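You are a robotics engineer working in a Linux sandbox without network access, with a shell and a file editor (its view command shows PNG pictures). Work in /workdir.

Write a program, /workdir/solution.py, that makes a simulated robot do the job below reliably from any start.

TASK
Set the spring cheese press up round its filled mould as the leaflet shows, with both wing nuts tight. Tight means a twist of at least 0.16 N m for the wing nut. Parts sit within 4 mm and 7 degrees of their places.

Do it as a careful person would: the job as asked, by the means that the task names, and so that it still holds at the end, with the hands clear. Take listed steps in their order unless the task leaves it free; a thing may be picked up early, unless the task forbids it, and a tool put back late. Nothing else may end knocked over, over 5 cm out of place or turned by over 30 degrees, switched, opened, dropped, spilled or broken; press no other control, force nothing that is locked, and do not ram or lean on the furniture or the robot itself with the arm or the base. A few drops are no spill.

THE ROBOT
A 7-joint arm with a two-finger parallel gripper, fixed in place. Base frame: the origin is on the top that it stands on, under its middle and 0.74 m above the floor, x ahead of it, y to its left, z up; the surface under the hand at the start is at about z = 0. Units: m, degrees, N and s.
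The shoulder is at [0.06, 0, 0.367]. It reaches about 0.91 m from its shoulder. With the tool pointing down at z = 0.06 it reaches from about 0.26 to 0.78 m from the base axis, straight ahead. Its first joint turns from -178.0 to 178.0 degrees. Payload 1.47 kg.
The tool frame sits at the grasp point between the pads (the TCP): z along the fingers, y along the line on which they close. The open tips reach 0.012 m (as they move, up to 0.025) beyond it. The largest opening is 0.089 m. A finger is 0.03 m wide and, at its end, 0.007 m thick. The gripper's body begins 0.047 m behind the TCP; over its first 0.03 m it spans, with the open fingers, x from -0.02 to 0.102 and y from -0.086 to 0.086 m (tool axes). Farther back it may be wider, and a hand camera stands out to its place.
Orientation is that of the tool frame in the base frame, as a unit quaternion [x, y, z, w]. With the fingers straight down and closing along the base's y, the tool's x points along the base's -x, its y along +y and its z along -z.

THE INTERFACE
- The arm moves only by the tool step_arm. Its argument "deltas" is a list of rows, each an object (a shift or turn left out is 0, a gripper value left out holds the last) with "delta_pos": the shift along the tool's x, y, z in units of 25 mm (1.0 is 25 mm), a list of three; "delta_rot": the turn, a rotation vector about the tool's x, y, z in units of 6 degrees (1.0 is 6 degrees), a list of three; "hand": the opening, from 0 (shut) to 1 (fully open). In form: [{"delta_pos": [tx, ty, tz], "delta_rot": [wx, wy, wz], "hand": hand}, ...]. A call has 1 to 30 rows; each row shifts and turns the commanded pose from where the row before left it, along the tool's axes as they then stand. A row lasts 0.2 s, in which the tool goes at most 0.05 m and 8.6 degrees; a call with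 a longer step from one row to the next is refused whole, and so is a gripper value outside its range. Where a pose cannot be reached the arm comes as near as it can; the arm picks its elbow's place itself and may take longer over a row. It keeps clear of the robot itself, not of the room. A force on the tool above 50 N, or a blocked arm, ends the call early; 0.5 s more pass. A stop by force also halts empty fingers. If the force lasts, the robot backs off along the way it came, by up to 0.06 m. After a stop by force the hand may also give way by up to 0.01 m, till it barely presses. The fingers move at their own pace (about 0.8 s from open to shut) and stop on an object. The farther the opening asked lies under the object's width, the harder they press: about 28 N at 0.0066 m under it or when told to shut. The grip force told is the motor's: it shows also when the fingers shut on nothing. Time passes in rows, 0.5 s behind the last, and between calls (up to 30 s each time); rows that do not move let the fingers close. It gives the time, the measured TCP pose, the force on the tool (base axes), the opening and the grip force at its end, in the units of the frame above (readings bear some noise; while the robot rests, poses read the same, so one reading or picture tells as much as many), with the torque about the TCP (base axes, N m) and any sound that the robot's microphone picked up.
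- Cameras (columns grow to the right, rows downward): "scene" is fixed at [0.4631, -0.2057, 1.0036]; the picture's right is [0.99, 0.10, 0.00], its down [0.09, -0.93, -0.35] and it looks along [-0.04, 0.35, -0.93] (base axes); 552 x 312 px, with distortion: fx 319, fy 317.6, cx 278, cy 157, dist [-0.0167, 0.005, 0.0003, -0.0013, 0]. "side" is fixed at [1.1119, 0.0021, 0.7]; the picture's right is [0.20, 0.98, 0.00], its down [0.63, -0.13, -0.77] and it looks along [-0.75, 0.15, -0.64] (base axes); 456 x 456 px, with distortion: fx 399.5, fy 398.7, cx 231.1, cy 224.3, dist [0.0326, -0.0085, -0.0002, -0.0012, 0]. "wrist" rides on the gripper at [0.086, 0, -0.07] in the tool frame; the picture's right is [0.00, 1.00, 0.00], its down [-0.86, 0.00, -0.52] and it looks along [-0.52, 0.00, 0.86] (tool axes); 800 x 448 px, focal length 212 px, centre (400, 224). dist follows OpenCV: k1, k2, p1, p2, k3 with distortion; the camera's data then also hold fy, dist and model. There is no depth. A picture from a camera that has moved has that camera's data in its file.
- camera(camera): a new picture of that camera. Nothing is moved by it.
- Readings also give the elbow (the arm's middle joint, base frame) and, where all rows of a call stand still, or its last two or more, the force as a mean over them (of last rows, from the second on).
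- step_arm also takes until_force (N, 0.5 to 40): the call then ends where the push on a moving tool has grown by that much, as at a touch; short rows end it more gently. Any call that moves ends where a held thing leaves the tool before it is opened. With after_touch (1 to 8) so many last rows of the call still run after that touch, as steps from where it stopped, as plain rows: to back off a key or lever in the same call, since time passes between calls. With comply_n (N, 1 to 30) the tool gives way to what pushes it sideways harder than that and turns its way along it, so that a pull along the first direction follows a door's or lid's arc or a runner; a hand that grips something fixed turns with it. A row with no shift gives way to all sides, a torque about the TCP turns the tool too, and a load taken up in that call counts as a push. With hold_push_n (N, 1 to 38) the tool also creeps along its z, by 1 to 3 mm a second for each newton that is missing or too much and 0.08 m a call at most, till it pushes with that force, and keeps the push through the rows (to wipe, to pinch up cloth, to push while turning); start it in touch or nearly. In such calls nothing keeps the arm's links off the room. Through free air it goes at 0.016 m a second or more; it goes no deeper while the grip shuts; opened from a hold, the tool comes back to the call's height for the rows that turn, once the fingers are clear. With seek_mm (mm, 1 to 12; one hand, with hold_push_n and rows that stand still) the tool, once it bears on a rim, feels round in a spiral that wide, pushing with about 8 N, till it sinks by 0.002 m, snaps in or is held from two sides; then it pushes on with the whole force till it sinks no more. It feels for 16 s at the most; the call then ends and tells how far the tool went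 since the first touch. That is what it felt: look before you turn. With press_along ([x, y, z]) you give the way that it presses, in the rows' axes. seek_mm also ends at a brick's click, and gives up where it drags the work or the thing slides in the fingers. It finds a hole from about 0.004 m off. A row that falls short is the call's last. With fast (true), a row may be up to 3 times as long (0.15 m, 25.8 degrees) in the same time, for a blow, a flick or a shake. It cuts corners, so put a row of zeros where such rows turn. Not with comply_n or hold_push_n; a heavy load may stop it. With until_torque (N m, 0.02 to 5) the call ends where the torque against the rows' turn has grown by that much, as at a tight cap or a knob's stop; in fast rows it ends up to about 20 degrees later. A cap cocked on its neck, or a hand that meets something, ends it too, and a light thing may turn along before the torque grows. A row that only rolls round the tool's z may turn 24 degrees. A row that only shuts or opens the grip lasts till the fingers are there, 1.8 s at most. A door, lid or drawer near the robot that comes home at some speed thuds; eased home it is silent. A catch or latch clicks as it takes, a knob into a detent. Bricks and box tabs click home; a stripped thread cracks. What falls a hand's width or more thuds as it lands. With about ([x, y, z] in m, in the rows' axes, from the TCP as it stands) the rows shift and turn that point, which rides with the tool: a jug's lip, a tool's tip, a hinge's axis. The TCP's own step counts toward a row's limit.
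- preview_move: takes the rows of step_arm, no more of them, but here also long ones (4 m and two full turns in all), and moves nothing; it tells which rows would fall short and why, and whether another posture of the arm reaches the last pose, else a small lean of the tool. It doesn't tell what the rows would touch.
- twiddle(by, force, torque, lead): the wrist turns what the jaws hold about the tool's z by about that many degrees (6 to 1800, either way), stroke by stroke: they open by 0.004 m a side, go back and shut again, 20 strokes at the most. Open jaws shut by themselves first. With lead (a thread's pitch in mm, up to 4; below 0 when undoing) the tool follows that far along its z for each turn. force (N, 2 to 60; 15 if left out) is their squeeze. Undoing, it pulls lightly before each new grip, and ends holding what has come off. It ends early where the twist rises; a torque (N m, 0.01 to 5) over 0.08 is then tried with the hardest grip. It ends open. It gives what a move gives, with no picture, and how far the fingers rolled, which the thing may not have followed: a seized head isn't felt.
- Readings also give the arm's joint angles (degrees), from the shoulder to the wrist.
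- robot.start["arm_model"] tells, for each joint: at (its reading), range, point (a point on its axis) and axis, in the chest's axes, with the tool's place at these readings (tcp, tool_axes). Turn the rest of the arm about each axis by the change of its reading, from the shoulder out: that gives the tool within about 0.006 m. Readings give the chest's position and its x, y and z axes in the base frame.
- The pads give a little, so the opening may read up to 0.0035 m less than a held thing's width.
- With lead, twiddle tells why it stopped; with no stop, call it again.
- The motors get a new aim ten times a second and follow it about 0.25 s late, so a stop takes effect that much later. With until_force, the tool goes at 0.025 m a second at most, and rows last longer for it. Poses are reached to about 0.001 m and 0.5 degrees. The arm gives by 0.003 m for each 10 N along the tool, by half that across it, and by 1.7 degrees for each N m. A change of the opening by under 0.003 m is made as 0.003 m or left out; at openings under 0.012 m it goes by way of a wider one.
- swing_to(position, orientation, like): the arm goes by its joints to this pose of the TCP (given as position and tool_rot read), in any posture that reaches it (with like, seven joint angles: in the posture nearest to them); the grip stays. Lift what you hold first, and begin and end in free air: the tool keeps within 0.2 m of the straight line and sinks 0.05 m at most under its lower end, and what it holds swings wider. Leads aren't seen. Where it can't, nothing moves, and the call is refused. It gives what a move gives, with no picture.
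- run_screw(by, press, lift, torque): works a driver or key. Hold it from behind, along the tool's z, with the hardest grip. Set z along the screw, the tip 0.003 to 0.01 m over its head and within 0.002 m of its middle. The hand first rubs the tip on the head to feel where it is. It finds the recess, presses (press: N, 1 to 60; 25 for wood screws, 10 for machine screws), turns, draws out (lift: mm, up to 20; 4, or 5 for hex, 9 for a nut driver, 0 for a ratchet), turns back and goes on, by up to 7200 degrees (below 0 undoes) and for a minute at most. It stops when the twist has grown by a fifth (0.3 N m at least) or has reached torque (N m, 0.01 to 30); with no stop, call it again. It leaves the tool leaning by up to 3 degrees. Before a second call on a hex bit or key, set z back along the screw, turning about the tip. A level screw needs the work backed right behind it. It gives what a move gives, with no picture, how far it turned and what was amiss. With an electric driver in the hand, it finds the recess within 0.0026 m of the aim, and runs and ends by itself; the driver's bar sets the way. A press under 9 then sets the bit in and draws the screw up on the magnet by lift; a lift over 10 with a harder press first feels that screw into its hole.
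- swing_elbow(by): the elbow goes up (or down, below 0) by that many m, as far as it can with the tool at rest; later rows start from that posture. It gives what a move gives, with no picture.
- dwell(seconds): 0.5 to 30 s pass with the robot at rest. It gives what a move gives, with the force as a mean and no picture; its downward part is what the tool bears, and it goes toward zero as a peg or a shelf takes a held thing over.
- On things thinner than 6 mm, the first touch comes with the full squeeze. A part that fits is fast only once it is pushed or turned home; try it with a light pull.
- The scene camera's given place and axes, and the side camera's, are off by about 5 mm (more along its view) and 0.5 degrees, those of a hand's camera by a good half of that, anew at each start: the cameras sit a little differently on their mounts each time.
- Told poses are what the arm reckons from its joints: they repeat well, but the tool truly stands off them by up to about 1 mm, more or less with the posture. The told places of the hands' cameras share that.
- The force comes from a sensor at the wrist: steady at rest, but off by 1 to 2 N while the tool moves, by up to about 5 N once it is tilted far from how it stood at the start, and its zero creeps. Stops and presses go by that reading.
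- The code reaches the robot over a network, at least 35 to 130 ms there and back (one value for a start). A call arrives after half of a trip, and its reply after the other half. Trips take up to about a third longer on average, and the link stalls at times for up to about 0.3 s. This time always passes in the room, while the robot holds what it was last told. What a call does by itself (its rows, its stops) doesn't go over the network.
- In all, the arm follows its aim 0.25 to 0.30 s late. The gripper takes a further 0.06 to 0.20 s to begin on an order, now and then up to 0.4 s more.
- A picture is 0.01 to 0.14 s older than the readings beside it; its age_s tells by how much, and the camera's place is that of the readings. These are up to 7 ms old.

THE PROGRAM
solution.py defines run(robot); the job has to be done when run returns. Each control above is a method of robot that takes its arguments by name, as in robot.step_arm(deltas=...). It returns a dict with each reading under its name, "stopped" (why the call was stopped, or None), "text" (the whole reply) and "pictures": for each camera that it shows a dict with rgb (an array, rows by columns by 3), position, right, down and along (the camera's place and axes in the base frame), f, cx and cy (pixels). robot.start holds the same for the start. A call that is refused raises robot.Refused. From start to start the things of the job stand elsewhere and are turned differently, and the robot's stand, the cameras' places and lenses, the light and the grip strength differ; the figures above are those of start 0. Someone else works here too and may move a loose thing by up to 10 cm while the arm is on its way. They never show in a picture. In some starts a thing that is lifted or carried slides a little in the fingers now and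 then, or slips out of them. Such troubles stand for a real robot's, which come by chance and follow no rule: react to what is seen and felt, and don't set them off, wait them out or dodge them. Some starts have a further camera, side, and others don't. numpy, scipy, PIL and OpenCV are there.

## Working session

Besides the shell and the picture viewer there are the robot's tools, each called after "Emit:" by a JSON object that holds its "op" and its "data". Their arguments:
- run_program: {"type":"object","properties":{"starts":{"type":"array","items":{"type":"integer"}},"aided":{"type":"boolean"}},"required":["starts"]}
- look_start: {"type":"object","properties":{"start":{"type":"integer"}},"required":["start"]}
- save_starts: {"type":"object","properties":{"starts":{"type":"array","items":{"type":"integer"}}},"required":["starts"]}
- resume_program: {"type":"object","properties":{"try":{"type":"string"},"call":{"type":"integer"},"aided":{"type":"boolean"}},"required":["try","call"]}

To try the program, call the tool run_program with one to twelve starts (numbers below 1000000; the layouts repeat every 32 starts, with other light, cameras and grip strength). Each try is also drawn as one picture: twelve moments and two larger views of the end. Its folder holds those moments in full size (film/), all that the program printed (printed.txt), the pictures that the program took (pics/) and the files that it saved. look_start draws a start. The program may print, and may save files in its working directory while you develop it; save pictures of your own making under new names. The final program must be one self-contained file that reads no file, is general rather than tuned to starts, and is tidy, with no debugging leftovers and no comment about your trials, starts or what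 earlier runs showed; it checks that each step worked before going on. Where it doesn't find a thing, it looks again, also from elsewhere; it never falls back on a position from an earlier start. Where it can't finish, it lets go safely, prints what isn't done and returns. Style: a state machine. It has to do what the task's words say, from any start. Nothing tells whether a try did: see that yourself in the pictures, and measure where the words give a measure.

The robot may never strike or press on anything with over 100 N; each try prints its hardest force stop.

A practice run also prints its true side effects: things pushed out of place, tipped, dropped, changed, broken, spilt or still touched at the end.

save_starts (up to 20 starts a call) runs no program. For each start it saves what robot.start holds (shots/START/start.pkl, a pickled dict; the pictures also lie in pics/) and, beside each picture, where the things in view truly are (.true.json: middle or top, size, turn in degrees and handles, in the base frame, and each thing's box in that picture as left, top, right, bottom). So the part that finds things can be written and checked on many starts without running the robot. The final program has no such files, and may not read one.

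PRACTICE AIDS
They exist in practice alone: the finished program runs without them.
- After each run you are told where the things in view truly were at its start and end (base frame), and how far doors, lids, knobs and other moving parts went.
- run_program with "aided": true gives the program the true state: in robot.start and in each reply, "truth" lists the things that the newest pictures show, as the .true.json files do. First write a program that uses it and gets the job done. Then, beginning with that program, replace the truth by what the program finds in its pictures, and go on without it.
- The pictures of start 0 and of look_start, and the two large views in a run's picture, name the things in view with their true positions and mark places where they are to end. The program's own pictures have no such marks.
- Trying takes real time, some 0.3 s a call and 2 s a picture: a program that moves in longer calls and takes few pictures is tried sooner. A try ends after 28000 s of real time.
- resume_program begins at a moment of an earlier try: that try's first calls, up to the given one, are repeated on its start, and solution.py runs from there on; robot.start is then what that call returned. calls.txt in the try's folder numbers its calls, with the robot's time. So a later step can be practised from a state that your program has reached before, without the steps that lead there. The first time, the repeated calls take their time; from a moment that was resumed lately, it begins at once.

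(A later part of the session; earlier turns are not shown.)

```bash
cd /workdir && sed -n 1,150p runs/040_start302/log.txt | cut -c1-230 | grep -v "swing\|PIC"
```

```text
STATE look_round None
  86.2 set_jaws p [0.1523 0.2965 0.2632] e [0. 0. 0.] [0. 0. 0.] F [-0.1  0.5  0.3] T [-0.07 -0.02 -0.01] w 0.0887 [ 66 -19   8 146   0  63 -16]   
  87.5 follow p [0.1521 0.2964 0.3306] e [-0.2 -0.1  0.6] [0.2 0.  0. ] F [-0.3  0.5  0.5] T [-0.06 -0.05 -0.01] w 0.0887 [ 66 -24   8 138   0  75 -18]   
KEYS ['stopped', 'text', 'taken', 'truth', 'pictures'] ['position', 'right', 'down', 'along', 'f', 'cx', 'cy', 'age_s', 'rgb']
  MOUNT [-1.2327 -2.6993  9.8402] [ 0.1021  0.2343 -0.2302] -0.10499999999999965 4.789628
  CANDIDATES base [0.53, 0.09, 0.02, 0.01, 0.01, 0.02]
  CANDIDATES leaflet [0.27, 0.05, 0.03, 0.03, 0.06, 0.09]
  FOUND 
    base err [-1.3 -0.4 -0.2] yaw 0.3 lean 0/0
    leaflet err [0.8 0.2 0.2] yaw -0.6 lean 0/0
    drip dish NONE
    mould NONE
    follower NONE
    cross bar NONE
    spring NONE
    spring NONE
    collar NONE
    collar NONE
    wing nut NONE
    wing nut NONE
STATE survey None
  109.6 set_jaws p [ 0.4169 -0.1301  0.3297] e [-0.1 -0.4 -0.3] [ 0.2 -0.1 -0. ] F [-0.3  0.1  0.2] T [-0.02 -0.06 -0.01] w 0.0887 [ -18  -17   -2  134    0   63 -155]   
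  MOUNT [-0.9991 -3.114  10.3048] [ 0.1083  0.1196 -0.1534] -0.11499999999999966 4.7948155
  CANDIDATES base [0.48, 0.01, 0.06, 0.07, 0.05]
  CANDIDATES leaflet [0.33, 0.05, 0.03, 0.02, 0.0, 0.04]
  CANDIDATES cross bar [0.69, 0.14, 0.13, 0.14, 0.14, 0.12]
  CANDIDATES follower [0.63, 0.06, 0.01, 0.04, 0.04, 0.03]
  CANDIDATES mould [0.57, 0.06, 0.0, 0.01, 0.0, 0.01]
  CANDIDATES drip dish [0.17, 0.02, 0.0, 0.01, 0.0]
  CANDIDATES wing nut [0.55, 0.57, 0.07, 0.07, 0.02, 0.09]
  CANDIDATES collar [0.68, 0.55, 0.14, 0.12, 0.15, 0.12]
  CANDIDATES spring [0.39, 0.33, 0.12, 0.11]
  FOUND 
    base err [-0.5 -1.  -0.1] yaw 0.0 lean 0/0
    leaflet err [ 1.6 -0.6  0.2] yaw 0.2 lean 0/0
    drip dish NONE
    mould err [-0.   0.   0.1] yaw 0.0 lean 0/0
    follower err [-0.4 -1.2 -0.1] yaw 0.0 lean 0/0
    cross bar err [-0.5 -0.7 -0. ] yaw -0.1 lean 0/0
    spring err [-0.2 -1.1  0. ] yaw 0.0 lean 0/0
    spring err [-0.7 -0.   0. ] yaw 0.0 lean 0/0
    collar err [ 0.3 -0.1 -0.4] yaw 0.0 lean 0/0
    collar err [-0.8  0.4 -0.4] yaw 0.0 lean 0/0
    wing nut err [-0.1 -1.   0. ] yaw -0.6 lean 90/90
    wing nut err [-0.8 -0.1  0. ] yaw 0.5 lean 90/90
STATE choose None
STATE survey drip dish
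  155.0 set_jaws p [0.1088 0.3569 0.3102] e [-0.  -0.1  0.2] [0.3 0.  0.1] F [-0.4  0.   0. ] T [ 0.   -0.08  0.  ] w 0.0887 [ 81 -20   2 140   1  60 -61]   
  MOUNT [-0.9953 -3.1417 10.4011] [ 0.0746  0.1791 -0.0196] -0.10499999999999965 4.710785
  CANDIDATES base [0.49, 0.06, 0.01, 0.01, 0.0, 0.01]
  CANDIDATES leaflet [0.31, 0.03, 0.03, 0.02, 0.01, 0.02]
  CANDIDATES cross bar [0.62, 0.14, 0.13, 0.12, 0.09, 0.11]
  CANDIDATES follower [0.65, 0.05, 0.0, 0.01, 0.04, 0.04]
  CANDIDATES mould [0.55, 0.09, 0.08, 0.11, 0.0, 0.01]
  CANDIDATES drip dish [0.18, 0.11, 0.02, 0.0, 0.0]
  CANDIDATES wing nut [0.42, 0.43, 0.1, 0.1, 0.1, 0.07]
  CANDIDATES collar [0.49, 0.46, 0.12, 0.11, 0.13, 0.11]
  CANDIDATES spring [0.39, 0.42, 0.01]
  FOUND 
    base err [-0.4 -1.3 -0.1] yaw -0.1 lean 0/0
    leaflet err [ 3.4 -0.8  0.1] yaw 0.1 lean 0/0
    drip dish err [ -1.3  -1.8 -16. ] yaw 0.0 lean 0/19
    mould err [ 0.2  0.1 -0.1] yaw 0.0 lean 0/0
    follower err [-0.6 -2.  -0. ] yaw 0.0 lean 0/0
    cross bar err [-0.8 -0.9  0.1] yaw -0.3 lean 0/0
    spring err [ 0.  -0.6  0. ] yaw 0.0 lean 0/0
    spring err [ 0.5 -0.7 -0. ] yaw 0.0 lean 0/0
    collar err [-0.3 -0.4 -0.5] yaw 0.0 lean 0/0
    collar err [-1.1 -0.4 -0.5] yaw 0.0 lean 0/0
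    wing nut err [ 0.3 -2.2  0. ] yaw -1.9 lean 90/90
    wing nut err [-1.1 -0.2  0. ] yaw 0.2 lean 90/90
STATE choose drip dish
STATE plan drip dish
STATE pick drip dish
  197.8 set_jaws p [0.3888 0.1469 0.3097] e [ 0.2 -0.1 -0.3] [0.  0.2 0. ] F [-0.5 -0.1 -0.3] T [ 0.01 -0.09 -0.01] w 0.0235 [ 23 -20   1 140   0  60  35]   
  FIT drip dish q 0.54 err [-0.6 -0.9 -0.6] yaw 0.0 lean 18/19
STATE plan drip dish
STATE pick drip dish
  207.3 set_jaws p [0.1533 0.3449 0.1331] e [ 0.2  0.  -0.3] [ 0.1  0.  -0.1] F [-0.5  0.3  0.7] T [-0.05 -0.08  0.  ] w 0.0235 [ 69   3   5 152   0  25  60]   
  FIT drip dish q 0.55 err [-0.6 -0.8 -0.6] yaw 0.0 lean 18/19
  212.1 follow p [0.1436 0.347  0.079 ] e [-0.   0.2  0.3] [ 0.1 -0.   0.3] F [-0.6 -0.2  0. ] T [ 0.03 -0.1   0.  ] w 0.0235 [ 74  15   2 148  -2  21  63]   [('until_force', 8)]
  FIT drip dish q 0.49 err [-0.5 -0.6 -0.3] yaw 0.0 lean 19/19
  214.1 follow p [0.1534 0.3475 0.0503] e [ 0.2 -0.2  0.1] [ 0.1 -0.1  0.2] F [-0.7  0.   0.5] T [ 0.01 -0.11  0.02] w 0.0235 [ 73  21   1 147  -2  16  62]   [('until_force', 8)]
  215.3 set_jaws p [0.1534 0.3477 0.0499] e [ 0.2  0.  -0.3] [ 0.2 -0.   0.2] F [-0.5  0.   0.3] T [ 0.08 -0.08  0.01] w 0.0048 [ 73  21   1 147  -2  16  62]   
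  216.4 follow p [0.1533 0.3472 0.0757] e [ 0.1 -0.5  0.5] [ 0.2 -0.   0.3] F [-0.8 -0.2 -1.3] T [ 0.08 -0.11  0.01] w 0.0048 [ 73  16   2 148  -2  20  61]   
STATE carry drip dish
  218.6 follow p [0.1535 0.3472 0.2598] e [ 0.3 -0.5  0.3] [0.2 0.1 0.3] F [-0.5  0.4 -1.1] T [ 0.01 -0.07  0.  ] w 0.0027 [ 71 -13   4 142   1  55  59]   
STATE align drip dish
  HAND drip dish q 0.50 err [-0.8 -0.5 -0.1] yaw 0.0 lean 2/2
  FIT base q 0.53 err [-0.8 -0.1 -0.2] yaw 0.4 lean 0/0
  227.7 follow p [0.3158 0.3412 0.097 ] e [-0.2  0.3  0.5] [-0.1 -0.  -0.1] F [ 0.   0.3 -1.6] T [0.02 0.03 0.04] w 0.0027 [ 47  27   1 121  14  50  17]   [('until_force', 8)]
  HAND drip dish q 0.46 err [-0.  -0.  -0.2] yaw 0.0 lean 0/0
  FIT base q 0.46 err [-0.8 -0.6 -0.6] yaw 0.1 lean 0/0
  229.2 follow p [0.3162 0.3405 0.0851] e [ 0.3 -0.1 -0. ] [-0.   0.2 -0.2] F [ 0.   0.7 -1.6] T [-0.05  0.03  0.06] w 0.0027 [ 47  29   1 121  14  49  17]   [('until_force', 8)]
STATE enter drip dish
  230.0 follow p [0.3161 0.3406 0.0848] e [ 0.2 -0.   0.7] [-0.   0.2 -0.2] F [-0.1  0.6 -1.4] T [-0.02  0.01  0.05] w 0.0027 [ 47  29   1 121  14  48  17]   
  232.9 follow p [0.3156 0.3405 0.0741] e [-0.3 -0.1 -0. ] [-0.   0.2 -0.2] F [ 0.   0.3 -1.6] T [0.01 0.03 0.04] w 0.0027 [ 47  30   2 121  14  47  17]   [('until_force', 7)]
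LOWER 0 0 [0.3297 0.2912 0.0349] [ 0.   0.3 -1.6]
STATE lower drip dish
  234.1 follow p [0.3156 0.3415 0.071 ] e [-0.3  0.9  0.8] [-0.   0.3 -0.1] F [-0.2  1.1  1.1] T [-0.05  0.16  0.02] w 0.0027 [ 47  31   2 120  14  47  17]   [('until_force', 4)]
  235.1 set_jaws p [0.3155 0.3416 0.0698] e [-0.4  1.  -0.4] [-0.   0.3 -0.2] F [-0.1  0.4 -0.6] T [-0.05  0.02  0.04] w 0.0167 [ 47  31   2 120  14  47  17]   
  237.2 follow p [0.3157 0.3417 0.2613] e [-0.2  1.1  0.1] [ 0.1  0.2 -0.1] F [ 0.1  0.4 -0.4] T [-0.05  0.04  0.03] w 0.0167 [ 46  10   2 115  11  73  22]   
STATE check_fit drip dish
  FIT base q 0.63 err [-0.8 -0.2 -0.2] yaw 0.3 lean 0/0
  FIT drip dish q 0.63 err [-0.8 -0.8 -0.4] yaw 0.0 lean 1/0
STATE note_fit drip dish
STATE choose drip dish
STATE plan mould
STATE pick mould
  241.7 set_jaws p [0.3161 0.3412 0.2607] e [ 0.2  0.6 -0.5] [-0.2  0.1 -0. ] F [-0.2  0.3 -0.1] T [-0.03 -0.03  0.03] w 0.0887 [ 46  10   2 115  11  74  22]   
```

Emit:
{"op": "run_program", "data": {"starts": [320,321,322,323,324,325,326,327,328,329,330,331], "aided": true}}

```text
start 320: the program ran to its end; ended at 844 s after 458 calls; force stops 0; side effects: none; picture: runs/041_start320/film.png
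truly, at the start (base frame, m): press base middle [0.367, 0.312, 0.096], turned -88.0 degrees; drip dish middle [0.193, 0.119, 0.01], turned 16.0 degrees; filled cheese mould middle [0.136, 0.369, 0.036], turned -176.0 degrees; cheese follower middle [0.628, 0.33, 0.022], turned 28.0 degrees; cross bar middle [0.399, 0.145, 0.009], turned 5.0 degrees; press spring middle [0.579, 0.409, 0.014], turned 105.0 degrees; thrust collar middle [0.469, 0.046, 0.005], turned -141.0 degrees; press spring middle [0.493, 0.198, 0.014], turned -140.0 degrees; thrust collar middle [0.698, 0.189, 0.005], turned -28.0 degrees; wing nut middle [0.567, 0.063, 0.008], turned -16.0 degrees; wing nut middle [0.499, 0.351, 0.008], turned 73.0 degrees
truly, at the end (base frame, m): press base middle [0.367, 0.312, 0.096], turned -88.0 degrees; drip dish middle [0.368, 0.312, 0.042], turned -1.0 degrees; filled cheese mould middle [0.367, 0.312, 0.071], turned 156.0 degrees; cheese follower middle [0.368, 0.312, 0.103], turned 30.0 degrees; cross bar middle [0.368, 0.313, 0.134], turned 92.0 degrees; press spring middle [0.371, 0.224, 0.157], turned 69.0 degrees; thrust collar middle [0.364, 0.399, 0.175], turned -146.0 degrees; press spring middle [0.364, 0.4, 0.157], turned -172.0 degrees; thrust collar middle [0.37, 0.224, 0.175], turned -41.0 degrees; wing nut middle [0.363, 0.4, 0.191], turned 11.0 degrees; wing nut middle [0.37, 0.224, 0.191], turned -164.0 degrees; cheese press leaflet middle [0.431, 0.562, 0.133], turned 0.0 degrees
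pick: the collar is not where it was
The press is set up, and both wing nuts are tight.

start 321: the program ran to its end; ended at 799 s after 459 calls; force stops 0; side effects: none; picture: runs/041_start321/film.png
truly, at the start (base frame, m): press base middle [0.276, -0.425, 0.096], turned -93.0 degrees; drip dish middle [0.211, -0.195, 0.01], turned -89.0 degrees; filled cheese mould middle [0.336, -0.178, 0.036], turned -76.0 degrees; cheese follower middle [0.412, -0.71, 0.022], turned -59.0 degrees; cross bar middle [0.072, -0.405, 0.009], turned 136.0 degrees; press spring middle [0.054, -0.556, 0.014], turned 9.0 degrees; thrust collar middle [0.155, -0.707, 0.005], turned -23.0 degrees; press spring middle [0.394, -0.577, 0.014], turned -168.0 degrees; thrust collar middle [0.409, -0.519, 0.005], turned 71.0 degrees; wing nut middle [0.398, -0.288, 0.008], turned -47.0 degrees; wing nut middle [0.223, -0.585, 0.008], turned -13.0 degrees
truly, at the end (base frame, m): press base middle [0.276, -0.425, 0.096], turned -93.0 degrees; drip dish middle [0.276, -0.425, 0.042], turned -141.0 degrees; filled cheese mould middle [0.276, -0.425, 0.071], turned 176.0 degrees; cheese follower middle [0.276, -0.426, 0.103], turned 13.0 degrees; cross bar middle [0.277, -0.426, 0.134], turned 87.0 degrees; press spring middle [0.272, -0.513, 0.157], turned 167.0 degrees; thrust collar middle [0.281, -0.338, 0.175], turned 66.0 degrees; press spring middle [0.281, -0.338, 0.157], turned -111.0 degrees; thrust collar middle [0.272, -0.513, 0.175], turned 111.0 degrees; wing nut middle [0.271, -0.513, 0.191], turned 14.0 degrees; wing nut middle [0.281, -0.337, 0.191], turned 7.0 degrees; cheese press leaflet middle [0.564, -0.385, 0.133], turned -92.0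 degrees
The press is set up, and both wing nuts are tight.

start 322: the program ran to its end; ended at 855 s after 474 calls; force stops 0; side effects: none; picture: runs/041_start322/film.png
truly, at the start (base frame, m): press base middle [0.44, 0.163, 0.096], turned 4.0 degrees; drip dish middle [0.206, 0.15, 0.01], turned -7.0 degrees; filled cheese mould middle [0.203, 0.276, 0.036], turned 8.0 degrees; cheese follower middle [0.639, 0.302, 0.022], turned -52.0 degrees; cross bar middle [0.474, -0.073, 0.009], turned 116.0 degrees; press spring middle [0.303, 0.057, 0.014], turned 99.0 degrees; thrust collar middle [0.67, 0.059, 0.005], turned 95.0 degrees; press spring middle [0.409, 0.35, 0.014], turned -90.0 degrees; thrust collar middle [0.573, 0.007, 0.005], turned 178.0 degrees; wing nut middle [0.757, 0.053, 0.008], turned -107.0 degrees; wing nut middle [0.48, 0.321, 0.008], turned -96.0 degrees
truly, at the end (base frame, m): press base middle [0.44, 0.163, 0.096], turned 5.0 degrees; drip dish middle [0.44, 0.162, 0.042], turned -89.0 degrees; filled cheese mould middle [0.439, 0.163, 0.071], turned -77.0 degrees; cheese follower middle [0.439, 0.163, 0.103], turned -32.0 degrees; cross bar middle [0.44, 0.162, 0.134], turned -176.0 degrees; press spring middle [0.352, 0.155, 0.157], turned 163.0 degrees; thrust collar middle [0.352, 0.155, 0.176], turned -169.0 degrees; press spring middle [0.527, 0.17, 0.157], turned 94.0 degrees; thrust collar middle [0.528, 0.169, 0.175], turned -87.0 degrees; wing nut middle [0.527, 0.17, 0.191], turned -79.0 degrees; wing nut middle [0.352, 0.155, 0.191], turned -78.0 degrees; cheese press leaflet middle [0.549, 0.475, 0.133], turned 0.0 degrees
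The press is set up, and both wing nuts are tight.

start 323: the program ran to its end; ended at 833 s after 475 calls; force stops 0; side effects: none; picture: runs/041_start323/film.png
truly, at the start (base frame, m): press base middle [0.4, 0.364, 0.096], turned 1.0 degrees; drip dish middle [0.206, 0.091, 0.01], turned -5.0 degrees; filled cheese mould middle [0.191, 0.383, 0.036], turned 10.0 degrees; cheese follower middle [0.717, 0.33, 0.022], turned 158.0 degrees; cross bar middle [0.454, 0.082, 0.009], turned -117.0 degrees; press spring middle [0.549, 0.211, 0.014], turned -164.0 degrees; thrust collar middle [0.592, 0.311, 0.005], turned -157.0 degrees; press spring middle [0.635, 0.229, 0.014], turned -3.0 degrees; thrust collar middle [0.336, 0.252, 0.005], turned -93.0 degrees; wing nut middle [0.524, 0.25, 0.008], turned -178.0 degrees; wing nut middle [0.642, 0.037, 0.008], turned -167.0 degrees; cheese press leaflet middle [0.442, 0.566, 0.133], turned 0.0 degrees
truly, at the end (base frame, m): press base middle [0.4, 0.363, 0.096], turned 1.0 degrees; drip dish middle [0.4, 0.362, 0.042], turned 83.0 degrees; filled cheese mould middle [0.4, 0.362, 0.071], turned -18.0 degrees; cheese follower middle [0.399, 0.363, 0.103], turned 98.0 degrees; cross bar middle [0.4, 0.363, 0.134], turned -179.0 degrees; press spring middle [0.489, 0.364, 0.157], turned -178.0 degrees; thrust collar middle [0.312, 0.362, 0.176], turned -97.0 degrees; press spring middle [0.312, 0.362, 0.157], turned 68.0 degrees; thrust collar middle [0.489, 0.364, 0.175], turned 77.0 degrees; wing nut middle [0.312, 0.362, 0.191], turned 100.0 degrees; wing nut middle [0.488, 0.364, 0.191], turned -80.0 degrees; cheese press leaflet middle [0.442, 0.566, 0.133], turned 0.0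 degrees
The press is set up, and both wing nuts are tight.

start 324: the program ran to its end; ended at 756 s after 436 calls; force stops 0; side effects: none; picture: runs/041_start324/film.png
truly, at the start (base frame, m): press base middle [0.419, 0.202, 0.096], turned 7.0 degrees; drip dish middle [0.2, 0.026, 0.01], turned 17.0 degrees; filled cheese mould middle [0.152, 0.274, 0.036], turned 138.0 degrees; cheese follower middle [0.693, 0.107, 0.022], turned 94.0 degrees; cross bar middle [0.393, 0.063, 0.009], turned -6.0 degrees; press spring middle [0.621, 0.286, 0.014], turned 140.0 degrees; thrust collar middle [0.394, 0.322, 0.005], turned -46.0 degrees; press spring middle [0.648, -0.049, 0.014], turned 125.0 degrees; thrust collar middle [0.609, 0.184, 0.005], turned 89.0 degrees; wing nut middle [0.405, 0.003, 0.008], turned -25.0 degrees; wing nut middle [0.589, 0.107, 0.008], turned -132.0 degrees; cheese press leaflet middle [0.414, 0.458, 0.133], turned -1.0 degrees
truly, at the end (base frame, m): press base middle [0.418, 0.203, 0.096], turned 6.0 degrees; drip dish middle [0.419, 0.202, 0.042], turned 5.0 degrees; filled cheese mould middle [0.418, 0.203, 0.071], turned 99.0 degrees; cheese follower middle [0.419, 0.204, 0.103], turned 145.0 degrees; cross bar middle [0.419, 0.204, 0.134], turned 6.0 degrees; press spring middle [0.331, 0.193, 0.157], turned -152.0 degrees; thrust collar middle [0.506, 0.213, 0.176], turned 65.0 degrees; press spring middle [0.506, 0.213, 0.157], turned -149.0 degrees; thrust collar middle [0.331, 0.194, 0.175], turned -175.0 degrees; wing nut middle [0.331, 0.193, 0.191], turned -75.0 degrees; wing nut middle [0.506, 0.213, 0.191], turned 106.0 degrees; cheese press leaflet middle [0.414, 0.458, 0.133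], turned -1.0 degrees
The press is set up, and both wing nuts are tight.

start 325: the program ran to its end; ended at 918 s after 511 calls; force stops 0; side effects: none; picture: runs/041_start325/film.png
truly, at the start (base frame, m): press base middle [0.469, -0.055, 0.096], turned -40.0 degrees; drip dish middle [0.318, -0.177, 0.01], turned -81.0 degrees; filled cheese mould middle [0.24, 0.18, 0.036], turned -127.0 degrees; cheese follower middle [0.624, -0.202, 0.022], turned -147.0 degrees; cross bar middle [0.432, -0.356, 0.009], turned -47.0 degrees; press spring middle [0.567, -0.345, 0.014], turned -70.0 degrees; thrust collar middle [0.597, -0.391, 0.005], turned -12.0 degrees; press spring middle [0.63, -0.321, 0.014], turned 46.0 degrees; thrust collar middle [0.701, -0.331, 0.005], turned -68.0 degrees; wing nut middle [0.778, -0.219, 0.008], turned -39.0 degrees; wing nut middle [0.535, -0.244, 0.008], turned -9.0 degrees
truly, at the end (base frame, m): press base middle [0.469, -0.056, 0.096], turned -39.0 degrees; drip dish middle [0.469, -0.056, 0.042], turned -151.0 degrees; filled cheese mould middle [0.469, -0.055, 0.071], turned 119.0 degrees; cheese follower middle [0.47, -0.054, 0.103], turned -142.0 degrees; cross bar middle [0.47, -0.055, 0.134], turned -39.0 degrees; press spring middle [0.4, 0.0, 0.157], turned 27.0 degrees; thrust collar middle [0.4, 0.0, 0.175], turned 68.0 degrees; press spring middle [0.537, -0.111, 0.157], turned 119.0 degrees; thrust collar middle [0.538, -0.112, 0.175], turned 13.0 degrees; wing nut middle [0.537, -0.111, 0.191], turned -119.0 degrees; wing nut middle [0.401, 0.0, 0.191], turned -120.0 degrees; cheese press leaflet middle [0.675, 0.108, 0.133], turned -40.0 degrees
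stand_up: the wing nut is not where it was
stand_up: the wing nut is not where it was
The press is set up, and both wing nuts are tight.

start 326: the program ran to its end; ended at 1109 s after 606 calls; force stops 0; side effects: none; picture: runs/041_start326/film.png
truly, at the start (base frame, m): press base middle [0.481, -0.226, 0.096], turned -45.0 degrees; drip dish middle [0.264, -0.081, 0.01], turned -66.0 degrees; filled cheese mould middle [0.388, 0.004, 0.036], turned 76.0 degrees; cheese follower middle [0.826, -0.324, 0.022], turned -71.0 degrees; cross bar middle [0.282, -0.348, 0.009], turned -146.0 degrees; press spring middle [0.725, -0.281, 0.014], turned -100.0 degrees; thrust collar middle [0.526, -0.389, 0.005], turned 36.0 degrees; press spring middle [0.631, -0.466, 0.014], turned 62.0 degrees; thrust collar middle [0.645, -0.409, 0.005], turned 83.0 degrees; wing nut middle [0.431, -0.369, 0.008], turned -153.0 degrees; wing nut middle [0.407, -0.322, 0.008], turned -151.0 degrees; cheese press leaflet middle [0.686, -0.037, 0.133], turned -42.0 degrees; tin whey basin middle [0.306, 0.363, 0.031], turned -135.0 degrees
truly, at the end (base frame, m): press base middle [0.48, -0.226, 0.096], turned -45.0 degrees; drip dish middle [0.481, -0.225, 0.042], turned -4.0 degrees; filled cheese mould middle [0.481, -0.227, 0.071], turned 4.0 degrees; cheese follower middle [0.481, -0.227, 0.103], turned 3.0 degrees; cross bar middle [0.48, -0.226, 0.134], turned -45.0 degrees; press spring middle [0.542, -0.288, 0.157], turned -23.0 degrees; thrust collar middle [0.543, -0.288, 0.176], turned 157.0 degrees; press spring middle [0.418, -0.163, 0.157], turned 115.0 degrees; thrust collar middle [0.418, -0.164, 0.175], turned 158.0 degrees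; wing nut middle [0.418, -0.164, 0.191], turned 54.0 degrees; wing nut middle [0.542, -0.289, 0.191], turned 54.0 degrees; cheese press leaflet middle [0.686, -0.037, 0.133], turned -42.0 degrees
stand_up: the spring has slipped
stand_up: the wing nut is not where it was
The press is set up, and both wing nuts are tight.

start 327: the program ran to its end; ended at 803 s after 474 calls; force stops 0; side effects: none; picture: runs/041_start327/film.png
truly, at the start (base frame, m): press base middle [0.441, 0.171, 0.096], turned 16.0 degrees; drip dish middle [0.255, -0.033, 0.01], turned 20.0 degrees; filled cheese mould middle [0.22, 0.211, 0.036], turned -100.0 degrees; cheese follower middle [0.687, 0.0, 0.022], turned -2.0 degrees; cross bar middle [0.419, -0.107, 0.009], turned 104.0 degrees; press spring middle [0.657, 0.334, 0.014], turned 76.0 degrees; thrust collar middle [0.638, 0.189, 0.005], turned -41.0 degrees; press spring middle [0.57, -0.055, 0.014], turned 35.0 degrees; thrust collar middle [0.61, 0.119, 0.005], turned -6.0 degrees; wing nut middle [0.696, 0.204, 0.008], turned -135.0 degrees; wing nut middle [0.696, 0.126, 0.008], turned 128.0 degrees
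truly, at the end (base frame, m): press base middle [0.44, 0.171, 0.096], turned 16.0 degrees; drip dish middle [0.439, 0.172, 0.042], turned 52.0 degrees; filled cheese mould middle [0.44, 0.171, 0.071], turned -174.0 degrees; cheese follower middle [0.44, 0.172, 0.103], turned 58.0 degrees; cross bar middle [0.44, 0.172, 0.134], turned -164.0 degrees; press spring middle [0.355, 0.147, 0.157], turned -141.0 degrees; thrust collar middle [0.355, 0.147, 0.175], turned 65.0 degrees; press spring middle [0.524, 0.195, 0.157], turned 139.0 degrees; thrust collar middle [0.524, 0.194, 0.175], turned 100.0 degrees; wing nut middle [0.355, 0.147, 0.191], turned 115.0 degrees; wing nut middle [0.524, 0.195, 0.191], turned -62.0 degrees; cheese press leaflet middle [0.415, 0.401, 0.133], turned 0.0 degrees
The press is set up, and both wing nuts are tight.

start 328: the program ran to its end; ended at 830 s after 469 calls; force stops 0; side effects: none; picture: runs/041_start328/film.png
truly, at the start (base frame, m): press base middle [0.397, 0.249, 0.096], turned -8.0 degrees; drip dish middle [0.191, 0.115, 0.01], turned 13.0 degrees; filled cheese mould middle [0.192, 0.309, 0.036], turned 136.0 degrees; cheese follower middle [0.718, 0.278, 0.022], turned 123.0 degrees; cross bar middle [0.444, 0.035, 0.009], turned -132.0 degrees; press spring middle [0.357, 0.364, 0.014], turned 178.0 degrees; thrust collar middle [0.305, 0.089, 0.005], turned -47.0 degrees; press spring middle [0.578, 0.116, 0.014], turned -2.0 degrees; thrust collar middle [0.588, 0.27, 0.005], turned 124.0 degrees; wing nut middle [0.617, 0.217, 0.008], turned -154.0 degrees; wing nut middle [0.665, 0.117, 0.008], turned -155.0 degrees; cheese press leaflet middle [0.394, 0.514, 0.133],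 turned 3.0 degrees
truly, at the end (base frame, m): press base middle [0.397, 0.248, 0.096], turned -8.0 degrees; drip dish middle [0.396, 0.248, 0.042], turned -44.0 degrees; filled cheese mould middle [0.396, 0.249, 0.071], turned 100.0 degrees; cheese follower middle [0.396, 0.249, 0.103], turned 96.0 degrees; cross bar middle [0.397, 0.249, 0.134], turned 172.0 degrees; press spring middle [0.485, 0.235, 0.157], turned -165.0 degrees; thrust collar middle [0.31, 0.26, 0.176], turned 14.0 degrees; press spring middle [0.31, 0.261, 0.157], turned 79.0 degrees; thrust collar middle [0.484, 0.236, 0.175], turned -121.0 degrees; wing nut middle [0.484, 0.236, 0.191], turned -91.0 degrees; wing nut middle [0.31, 0.26, 0.191], turned -88.0 degrees; cheese press leaflet middle [0.394, 0.514, 0.133], turned 3.0 degrees
carry: the follower has slipped
The press is set up, and both wing nuts are tight.

start 329: the program ran to its end; ended at 864 s after 471 calls; force stops 0; side effects: none; picture: runs/041_start329/film.png
truly, at the start (base frame, m): press base middle [0.338, -0.095, 0.096], turned -39.0 degrees; drip dish middle [0.094, -0.185, 0.01], turned -47.0 degrees; filled cheese mould middle [0.209, 0.064, 0.036], turned -156.0 degrees; cheese follower middle [0.648, -0.26, 0.022], turned 130.0 degrees; cross bar middle [0.125, -0.306, 0.009], turned -134.0 degrees; press spring middle [0.484, -0.247, 0.014], turned -160.0 degrees; thrust collar middle [0.218, -0.352, 0.005], turned -166.0 degrees; press spring middle [0.503, -0.177, 0.014], turned -17.0 degrees; thrust collar middle [0.401, -0.251, 0.005], turned 79.0 degrees; wing nut middle [0.421, -0.379, 0.008], turned 30.0 degrees; wing nut middle [0.438, -0.29, 0.008], turned -33.0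 degrees
truly, at the end (base frame, m): press base middle [0.338, -0.095, 0.096], turned -39.0 degrees; drip dish middle [0.337, -0.095, 0.042], turned -13.0 degrees; filled cheese mould middle [0.338, -0.096, 0.071], turned 89.0 degrees; cheese follower middle [0.339, -0.095, 0.103], turned 150.0 degrees; cross bar middle [0.338, -0.095, 0.134], turned -39.0 degrees; press spring middle [0.406, -0.15, 0.157], turned -106.0 degrees; thrust collar middle [0.406, -0.151, 0.176], turned -41.0 degrees; press spring middle [0.27, -0.039, 0.157], turned 28.0 degrees; thrust collar middle [0.269, -0.039, 0.175], turned 174.0 degrees; wing nut middle [0.27, -0.039, 0.191], turned 60.0 degrees; wing nut middle [0.406, -0.151, 0.191], turned 61.0 degrees; cheese press leaflet middle [0.514, 0.075, 0.133], turned -45.0 degrees
The press is set up, and both wing nuts are tight.

start 330: the program ran to its end; ended at 783 s after 452 calls; force stops 0; side effects: none; picture: runs/041_start330/film.png
truly, at the start (base frame, m): press base middle [0.387, 0.227, 0.096], turned -2.0 degrees; drip dish middle [0.2, 0.046, 0.01], turned 8.0 degrees; filled cheese mould middle [0.181, 0.286, 0.036], turned 104.0 degrees; cheese follower middle [0.624, 0.209, 0.022], turned 173.0 degrees; cross bar middle [0.48, 0.016, 0.009], turned 165.0 degrees; press spring middle [0.672, 0.018, 0.014], turned -60.0 degrees; thrust collar middle [0.712, 0.218, 0.005], turned 37.0 degrees; press spring middle [0.445, 0.347, 0.014], turned -13.0 degrees; thrust collar middle [0.653, 0.074, 0.005], turned -38.0 degrees; wing nut middle [0.569, 0.322, 0.008], turned 96.0 degrees; wing nut middle [0.586, -0.067, 0.008], turned 90.0 degrees; cheese press leaflet middle [0.337,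 0.5, 0.133], turned 5.0 degrees
truly, at the end (base frame, m): press base middle [0.387, 0.226, 0.096], turned -2.0 degrees; drip dish middle [0.388, 0.225, 0.042], turned 108.0 degrees; filled cheese mould middle [0.388, 0.227, 0.071], turned 71.0 degrees; cheese follower middle [0.388, 0.227, 0.103], turned -130.0 degrees; cross bar middle [0.387, 0.227, 0.134], turned 178.0 degrees; press spring middle [0.476, 0.224, 0.157], turned 22.0 degrees; thrust collar middle [0.299, 0.229, 0.175], turned 94.0 degrees; press spring middle [0.3, 0.229, 0.157], turned 29.0 degrees; thrust collar middle [0.476, 0.223, 0.175], turned 50.0 degrees; wing nut middle [0.3, 0.229, 0.191], turned -84.0 degrees; wing nut middle [0.475, 0.223, 0.191], turned 98.0 degrees; cheese press leaflet middle [0.337, 0.5, 0.133], turned 5.0 degrees
The press is set up, and both wing nuts are tight.

start 331: the program ran to its end; ended at 904 s after 499 calls; force stops 0; side effects: none; picture: runs/041_start331/film.png
truly, at the start (base frame, m): press base middle [0.469, -0.176, 0.096], turned -43.0 degrees; drip dish middle [0.214, -0.114, 0.01], turned -78.0 degrees; filled cheese mould middle [0.375, 0.075, 0.036], turned -41.0 degrees; cheese follower middle [0.676, -0.34, 0.022], turned -156.0 degrees; cross bar middle [0.416, -0.471, 0.009], turned 143.0 degrees; press spring middle [0.339, -0.243, 0.014], turned -88.0 degrees; thrust collar middle [0.627, -0.429, 0.005], turned -12.0 degrees; press spring middle [0.451, -0.016, 0.014], turned 41.0 degrees; thrust collar middle [0.64, -0.174, 0.005], turned 113.0 degrees; wing nut middle [0.389, -0.289, 0.008], turned -24.0 degrees; wing nut middle [0.74, -0.243, 0.008], turned 49.0 degrees; cheese press leaflet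 middle [0.642, 0.063, 0.133], turned -46.0 degrees
truly, at the end (base frame, m): press base middle [0.467, -0.176, 0.096], turned -43.0 degrees; drip dish middle [0.466, -0.177, 0.042], turned -97.0 degrees; filled cheese mould middle [0.467, -0.176, 0.071], turned -9.0 degrees; cheese follower middle [0.468, -0.176, 0.103], turned 141.0 degrees; cross bar middle [0.468, -0.176, 0.134], turned 137.0 degrees; press spring middle [0.403, -0.116, 0.157], turned 4.0 degrees; thrust collar middle [0.403, -0.116, 0.175], turned 69.0 degrees; press spring middle [0.531, -0.236, 0.157], turned 24.0 degrees; thrust collar middle [0.531, -0.236, 0.175], turned 160.0 degrees; wing nut middle [0.531, -0.236, 0.191], turned 55.0 degrees; wing nut middle [0.403, -0.115, 0.191], turned -124.0 degrees; cheese press leaflet middle [0.642, 0.063, 0.133], turned -46.0 degrees
carry: the held thing left the tool; the commanded pose is now the measured one
stand_up: the wing nut has slipped
The press is set up, and both wing nuts are tight.
```

```bash
cd /workdir && python3 dev/summ.py 041 | cut -c1-220; for s in 325 326; do grep -n -B16 "SETBACK the wing nut is not where" runs/041_start$s/log.txt | grep -v swing | cut -c1-190; done
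```

```text
041_start320 probes win2 | maxF (np.float64(4.8), '575.7 run_down wing nut') | torques ['0.26', '0.25']
     87.2 align drip dish: HAND drip dish q 0.39 err [-3.  -0.6 -1.4] yaw 0.0 lean 2/3
     304.2 pick collar: FIT collar q 0.00 err [85.1 56.1 -0.5] yaw 0.0 lean 0/0
     304.2 pick collar: SETBACK the collar is not where it was
041_start321 probes win2 | maxF (np.float64(5.6), '443.5 pick wing nut') | torques ['0.26', '0.24']
041_start322 probes win2 win2 | maxF (np.float64(5.8), '740.4 run_down wing nut') | torques ['0.27', '0.26']
     233.7 pick spring: FIT spring q 0.64 err [-1.  -1.   5.6] yaw 90.0 lean 149/0
     391.6 align collar: HAND collar q 0.25 err [-0.8  0.3 -0.1] yaw 0.0 lean 1/0
     393.1 align collar: HAND collar q 0.26 err [-1.2  0.5  0.1] yaw 0.0 lean 0/1
041_start323 probes - | maxF (np.float64(5.2), '419.1 enter wing nut') | torques ['0.24', '0.24']
     441.2 relocate wing nut
041_start324 probes - | maxF (np.float64(6.1), '429.7 pick wing nut') | torques ['0.25', '0.24']
041_start325 probes - | maxF (np.float64(6.7), '523.6 start_thread wing nut') | torques ['0.27', '0.24']
     367.6 relocate wing nut
     414.6 stand_up wing nut: FIT wing nut q 0.14 err [ 6.5 -9.8 -0.4] yaw 3.9 lean 121/90
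     414.6 stand_up wing nut: SETBACK the wing nut is not where it was
     563.6 stand_up wing nut: FIT wing nut q 0.06 err [14.4 -0.7 -3.4] yaw -85.4 lean 121/0
     563.6 stand_up wing nut: SETBACK the wing nut is not where it was
041_start326 probes - | maxF (np.float64(6.5), '1056.5 run_down wing nut') | torques ['0.25', '0.25']
     231.5 pick spring: FIT spring q 0.61 err [-5.9  4.9 -7.8] yaw 23.3 lean 160/0
     243.7 pick spring: FIT spring q 0.45 err [ 0.6 -1.5 -6.5] yaw -21.3 lean 90/0
     247.1 pick spring: FIT spring q 0.62 err [ 4.5 -2.8  1.8] yaw 0.0 lean 45/0
     272.9 pick spring: FIT spring q 0.58 err [-2.5  0.   0.5] yaw 25.7 lean 154/0
     285.0 pick spring: FIT spring q 0.51 err [ 2.5 -1.1 -6.5] yaw -22.2 lean 90/0
     290.1 pick spring: FIT spring q 0.47 err [ 2.5 -2.5 -6.5] yaw -24.3 lean 90/0
     296.9 pick spring: FIT spring q 0.38 err [ 1.2 -1.8 -6.5] yaw -21.1 lean 90/0
     305.2 stand_up spring: SETBACK the spring has slipped
     407.1 pick spring: FIT spring q 0.58 err [ 0.3 -1.6  3.7] yaw 16.7 lean 157/0
     419.0 pick spring: FIT spring q 0.60 err [-1.7  0.8 -1. ] yaw 0.0 lean 10/0
     627.6 relocate wing nut
     668.1 stand_up wing nut: FIT wing nut q 0.05 err [  0.1 -19.4   1. ] yaw -86.8 lean 90/121
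041_start327 probes win2 win2 | maxF (np.float64(7.5), '596.4 run_down wing nut') | torques ['0.25', '0.27']
041_start328 probes - | maxF (np.float64(5.3), '487.4 start_thread wing nut') | torques ['0.25', '0.26']
     162.7 carry follower: SETBACK the follower has slipped
041_start329 probes - | maxF (np.float64(7.3), '706.1 run_down wing nut') | torques ['0.24', '0.24']
     36.6 survey None: leaflet err [-5.1  4.7  0.1] yaw -0.0 lean 0/0
     236.6 pick spring: FIT spring q 0.62 err [-7.8 -4.  -5.7] yaw 20.8 lean 152/0
     242.2 pick spring: FIT spring q 0.42 err [-1.1 -1.2 -6.5] yaw -56.2 lean 90/0
     249.9 pick spring: FIT spring q 0.60 err [ 0.  -1.4 10.1] yaw -80.5 lean 152/0
041_start330 probes - | maxF (np.float64(5.1), '479.2 start_thread wing nut') | torques ['0.24', '0.25']
041_start331 probes spr3 | maxF (np.float64(15.6), '117.8 carry mould') | torques ['0.27', '0.25']
     117.8 carry mould: SETBACK the held thing left the tool; the commanded pose is now the measured one
     319.5 pick spring: FIT spring q 0.62 err [-4.3 -7.5 -7.4] yaw -43.5 lean 153/0
     454.4 relocate wing nut
     547.6 stand_up wing nut: SETBACK the wing nut has slipped
421-  PIC 55 
422-  FIT wing nut q 0.35 err [ 0.1 -0.3 -0. ] yaw -5.3 lean 90/90
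423-  394.3 follow p [ 0.4016 -0.3876  0.0237] e [0.4 0.1 0.2] [ 0.2 -0.2 -0.3] F [-0.4 -0.3 -0.2] T [ 0.06 -0.07  0.  ] w 0.0536 [-46  41  -3 115   5  24  81]   [('until_force', 8)]
424-  395.5 follow p [ 0.4016 -0.3875  0.0224] e [0. 0. 0.] [0. 0. 0.] F [0.1 0.  0.6] T [0.01 0.01 0.01] w 0.0536 [-46  41  -3 115   5  24  81] stopped in row 3: the force on the tool chang
425-  396.7 set_jaws p [ 0.4015 -0.3881  0.0242] e [-0.1 -0.6  1.8] [-0.1 -0.  -0. ] F [-0.4  0.   3.6] T [ 0.05  0.03 -0.01] w 0.0413 [-46  41  -3 115   5  24  81]   
426-  397.7 follow p [ 0.4017 -0.3873  0.0475] e [0.1 0.2 0.1] [0.  0.3 0.5] F [ 0.1  0.1 -0.3] T [-0.01  0.    0.  ] w 0.0413 [-45  38  -4 116   5  26  81]   
427-STATE stand_up wing nut
428-  399.5 follow p [ 0.4011 -0.3866  0.1395] e [-0.5  0.9  0.1] [-0.3  0.1  0.4] F [-0.2 -0.1 -0.4] T [ 0.03 -0.03  0.  ] w 0.0413 [-43  25  -6 118   4  37  82]   
430-  405.0 follow p [ 0.4013 -0.3711  0.1304] e [ 0.5 -0.5  0.1] [-0.1 -0.   0.3] F [-0.1 -0.6 -1. ] T [ 0.01 -0.11  0.05] w 0.0413 [-50  50  -2 144  -8 -79   0]   
431-  408.6 follow p [ 0.4006 -0.3707  0.0557] e [-0.2 -0.1  0.4] [-0.   0.   0.2] F [-0.1 -0.6 -0.7] T [ 0.03 -0.07  0.05] w 0.0413 [-50  66  -1 134  -7 -84  -1]   [('until_force', 8)]
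432-  412.0 follow p [ 0.401  -0.371   0.0299] e [ 0.2 -0.4  0.6] [-0.1 -0.1  0.1] F [ 0.1 -0.7  1. ] T [ 0.03 -0.13  0.11] w 0.0408 [-50  71  -1 129  -7 -85  -1]   [('until_force', 3)]
433-  413.2 set_jaws p [ 0.4008 -0.3706  0.029 ] e [ 0.   0.  -0.3] [-0.1 -0.1  0.2] F [-0.2 -0.8 -0.9] T [ 0.01 -0.13  0.09] w 0.054 [-50  71  -1 129  -7 -85  -1]   
434-  414.6 follow p [ 0.4005 -0.3703  0.1296] e [-0.3  0.3  0.3] [-0.1 -0.1  0.2] F [ 0.1 -0.7 -1.1] T [-0.02 -0.14  0.06] w 0.054 [-49  50  -2 144  -8 -79   0]   
435-  PIC 56 
436-  FIT wing nut q 0.14 err [ 6.5 -9.8 -0.4] yaw 3.9 lean 121/90
437:SETBACK the wing nut is not where it was
--
538-  PIC 72 
539-  FIT wing nut q 0.42 err [-0.4  0.1 -0.1] yaw -3.9 lean 90/90
540-  542.0 follow p [ 0.4028 -0.3455  0.0239] e [-0.3 -0.   0.4] [0.1 0.1 0.4] F [ 0.  -0.4  0. ] T [ 0.07 -0.01  0.  ] w 0.0528 [-45  38   0 122   0  20 -80]   [('until_force', 8)]
541-  543.2 follow p [ 0.4029 -0.3458  0.0226] e [0. 0. 0.] [0. 0. 0.] F [-0.2 -0.6  0.3] T [ 0.13 -0.01  0.01] w 0.0528 [-45  38   0 122   0  20 -80] stopped in row 3: the force on the tool
542-  544.4 set_jaws p [ 0.4036 -0.3466  0.0241] e [ 0.7 -0.8  1.5] [-0.3 -0.2 -0.5] F [-0.3 -1.2  4.2] T [0.14 0.06 0.  ] w 0.0413 [-45  38   0 122   0  20 -79]   
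543-  545.4 follow p [ 0.4025 -0.345   0.0474] e [-0.4  0.8 -0.2] [-0.2 -0.2 -0.4] F [ 0.  -0.8 -0.4] T [ 0.13 -0.01  0.  ] w 0.0413 [-45  34   0 124   0  23 -79]   
544-STATE stand_up wing nut
545-  548.5 follow p [ 0.4023 -0.3447  0.141 ] e [-0.6  1.1  0.3] [-0.2 -0.2 -0.4] F [ 0.2 -0.3 -0.1] T [0.06 0.03 0.  ] w 0.0413 [-45  20   0 125   0  35 -79]   
547-  553.7 follow p [ 0.4991 -0.3387  0.1297] e [-0.1  0.3 -0.2] [ 0.  -0.   0.1] F [ 0.  -1.4 -0.9] T [ 0.08 -0.1   0.17] w 0.0413 [-46  50  -1 134 -20 -70  -1]   
548-  557.4 follow p [ 0.4996 -0.339   0.0546] e [ 0.4 -0.  -0.3] [ 0.  -0.   0.1] F [ 0.3 -0.7 -0.8] T [ 0.04 -0.07  0.07] w 0.0413 [-46  66   0 124 -19 -74  -3]   [('until_force', 8)]
549-  561.0 follow p [ 0.4994 -0.3393  0.0282] e [0. 0. 0.] [0. 0. 0.] F [-0.1 -1.  -0.7] T [ 0.05 -0.12  0.12] w 0.03 [-46  71   0 120 -19 -75  -3] stopped in row 14: the held thing left th
550-  562.2 set_jaws p [ 0.4995 -0.3393  0.0282] e [0.1 0.  0. ] [0. 0. 0.] F [ 0.  -1.  -0.5] T [ 0.06 -0.1   0.11] w 0.054 [-46  71   0 120 -19 -75  -3]   
551-  563.6 follow p [ 0.4987 -0.3385  0.1279] e [-0.7  0.8 -0.3] [ 0.   0.1 -0. ] F [ 0.2 -1.  -0.2] T [ 0.09 -0.05  0.11] w 0.054 [-46  51  -1 134 -20 -70  -1]   
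552-  PIC 73 
553-  FIT wing nut q 0.06 err [14.4 -0.7 -3.4] yaw -85.4 lean 121/0
554:SETBACK the wing nut is not where it was
609-  649.3 follow p [ 0.3832 -0.4156  0.0539] e [-0.2  0.4  0.4] [ 0.   0.2 -0.2] F [0.3 0.  0.9] T [-0.02  0.04  0.01] w 0.0536 [-50  38  -2 114   3  28 150]   [('until_force', 8)]
610-  PIC 82 
611-  FIT wing nut q 0.40 err [-1.5  0.7 -0.1] yaw 4.2 lean 90/90
612-  652.0 follow p [ 0.3838 -0.4149  0.0238] e [0.5 0.2 0.3] [0. 0. 0.] F [ 0.2 -0.3  0.7] T [0.03 0.03 0.01] w 0.0536 [-50  42  -2 113   3  25 153]   [('until_force', 8)]
613-  653.4 follow p [ 0.3841 -0.415   0.0218] e [0. 0. 0.] [0. 0. 0.] F [ 0.5 -0.2  1.3] T [0.03 0.06 0.01] w 0.0536 [-50  43  -2 113   3  25 153] stopped in row 4: the force on the tool ch
614-  654.6 set_jaws p [ 0.3845 -0.4153  0.0236] e [ 0.4 -0.3  1.8] [-0.  -0.1 -0. ] F [0.7 0.3 4.5] T [0.08 0.06 0.  ] w 0.0413 [-50  42  -2 113   3  25 153]   
615-  655.6 follow p [ 0.3836 -0.4148  0.0462] e [-0.5  0.2 -0.6] [0. 0. 0.] F [ 0.6 -0.1  0. ] T [0.02 0.08 0.  ] w 0.0413 [-50  39  -2 114   3  27 153]   
616-STATE stand_up wing nut
617-  657.3 follow p [ 0.3829 -0.4144  0.1408] e [-1.2  0.6  0. ] [0. 0. 0.] F [0.  0.1 0.3] T [-0.01  0.    0.  ] w 0.0413 [-48  26  -4 115   3  38 153]   
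619-  663.8 follow p [ 0.3872 -0.4147  0.1292] e [ 0.5 -0.   0.3] [-0.1 -0.1  0.1] F [0.6 0.3 0.2] T [ 0.    0.06 -0.08] w 0.0413 [-46  50  -1 140   9 -75   3]   
620-  665.4 follow p [ 0.3871 -0.4146  0.1004] e [0. 0. 0.] [0. 0. 0.] F [ 1.1  0.5 -0.2] T [-0.1   0.03 -0.15] w 0.0296 [-46  56  -1 136   9 -77   3] stopped in row 2: the held thing left t
621-  666.7 set_jaws p [ 0.3871 -0.4146  0.1006] e [0.  0.  0.2] [0. 0. 0.] F [ 1.2  0.5 -0.2] T [-0.09  0.04 -0.15] w 0.0536 [-46  56  -1 136   9 -77   3]   
622-  668.1 follow p [ 0.3871 -0.4145  0.201 ] e [0.  0.1 0.6] [0. 0. 0.] F [0.7 0.3 0.4] T [-0.02  0.06 -0.08] w 0.0536 [-45  34  -2 148  10 -66   2]   
623-  PIC 83 
624-  FIT wing nut q 0.05 err [  0.1 -19.4   1. ] yaw -86.8 lean 90/121
625:SETBACK the wing nut is not where it was
```

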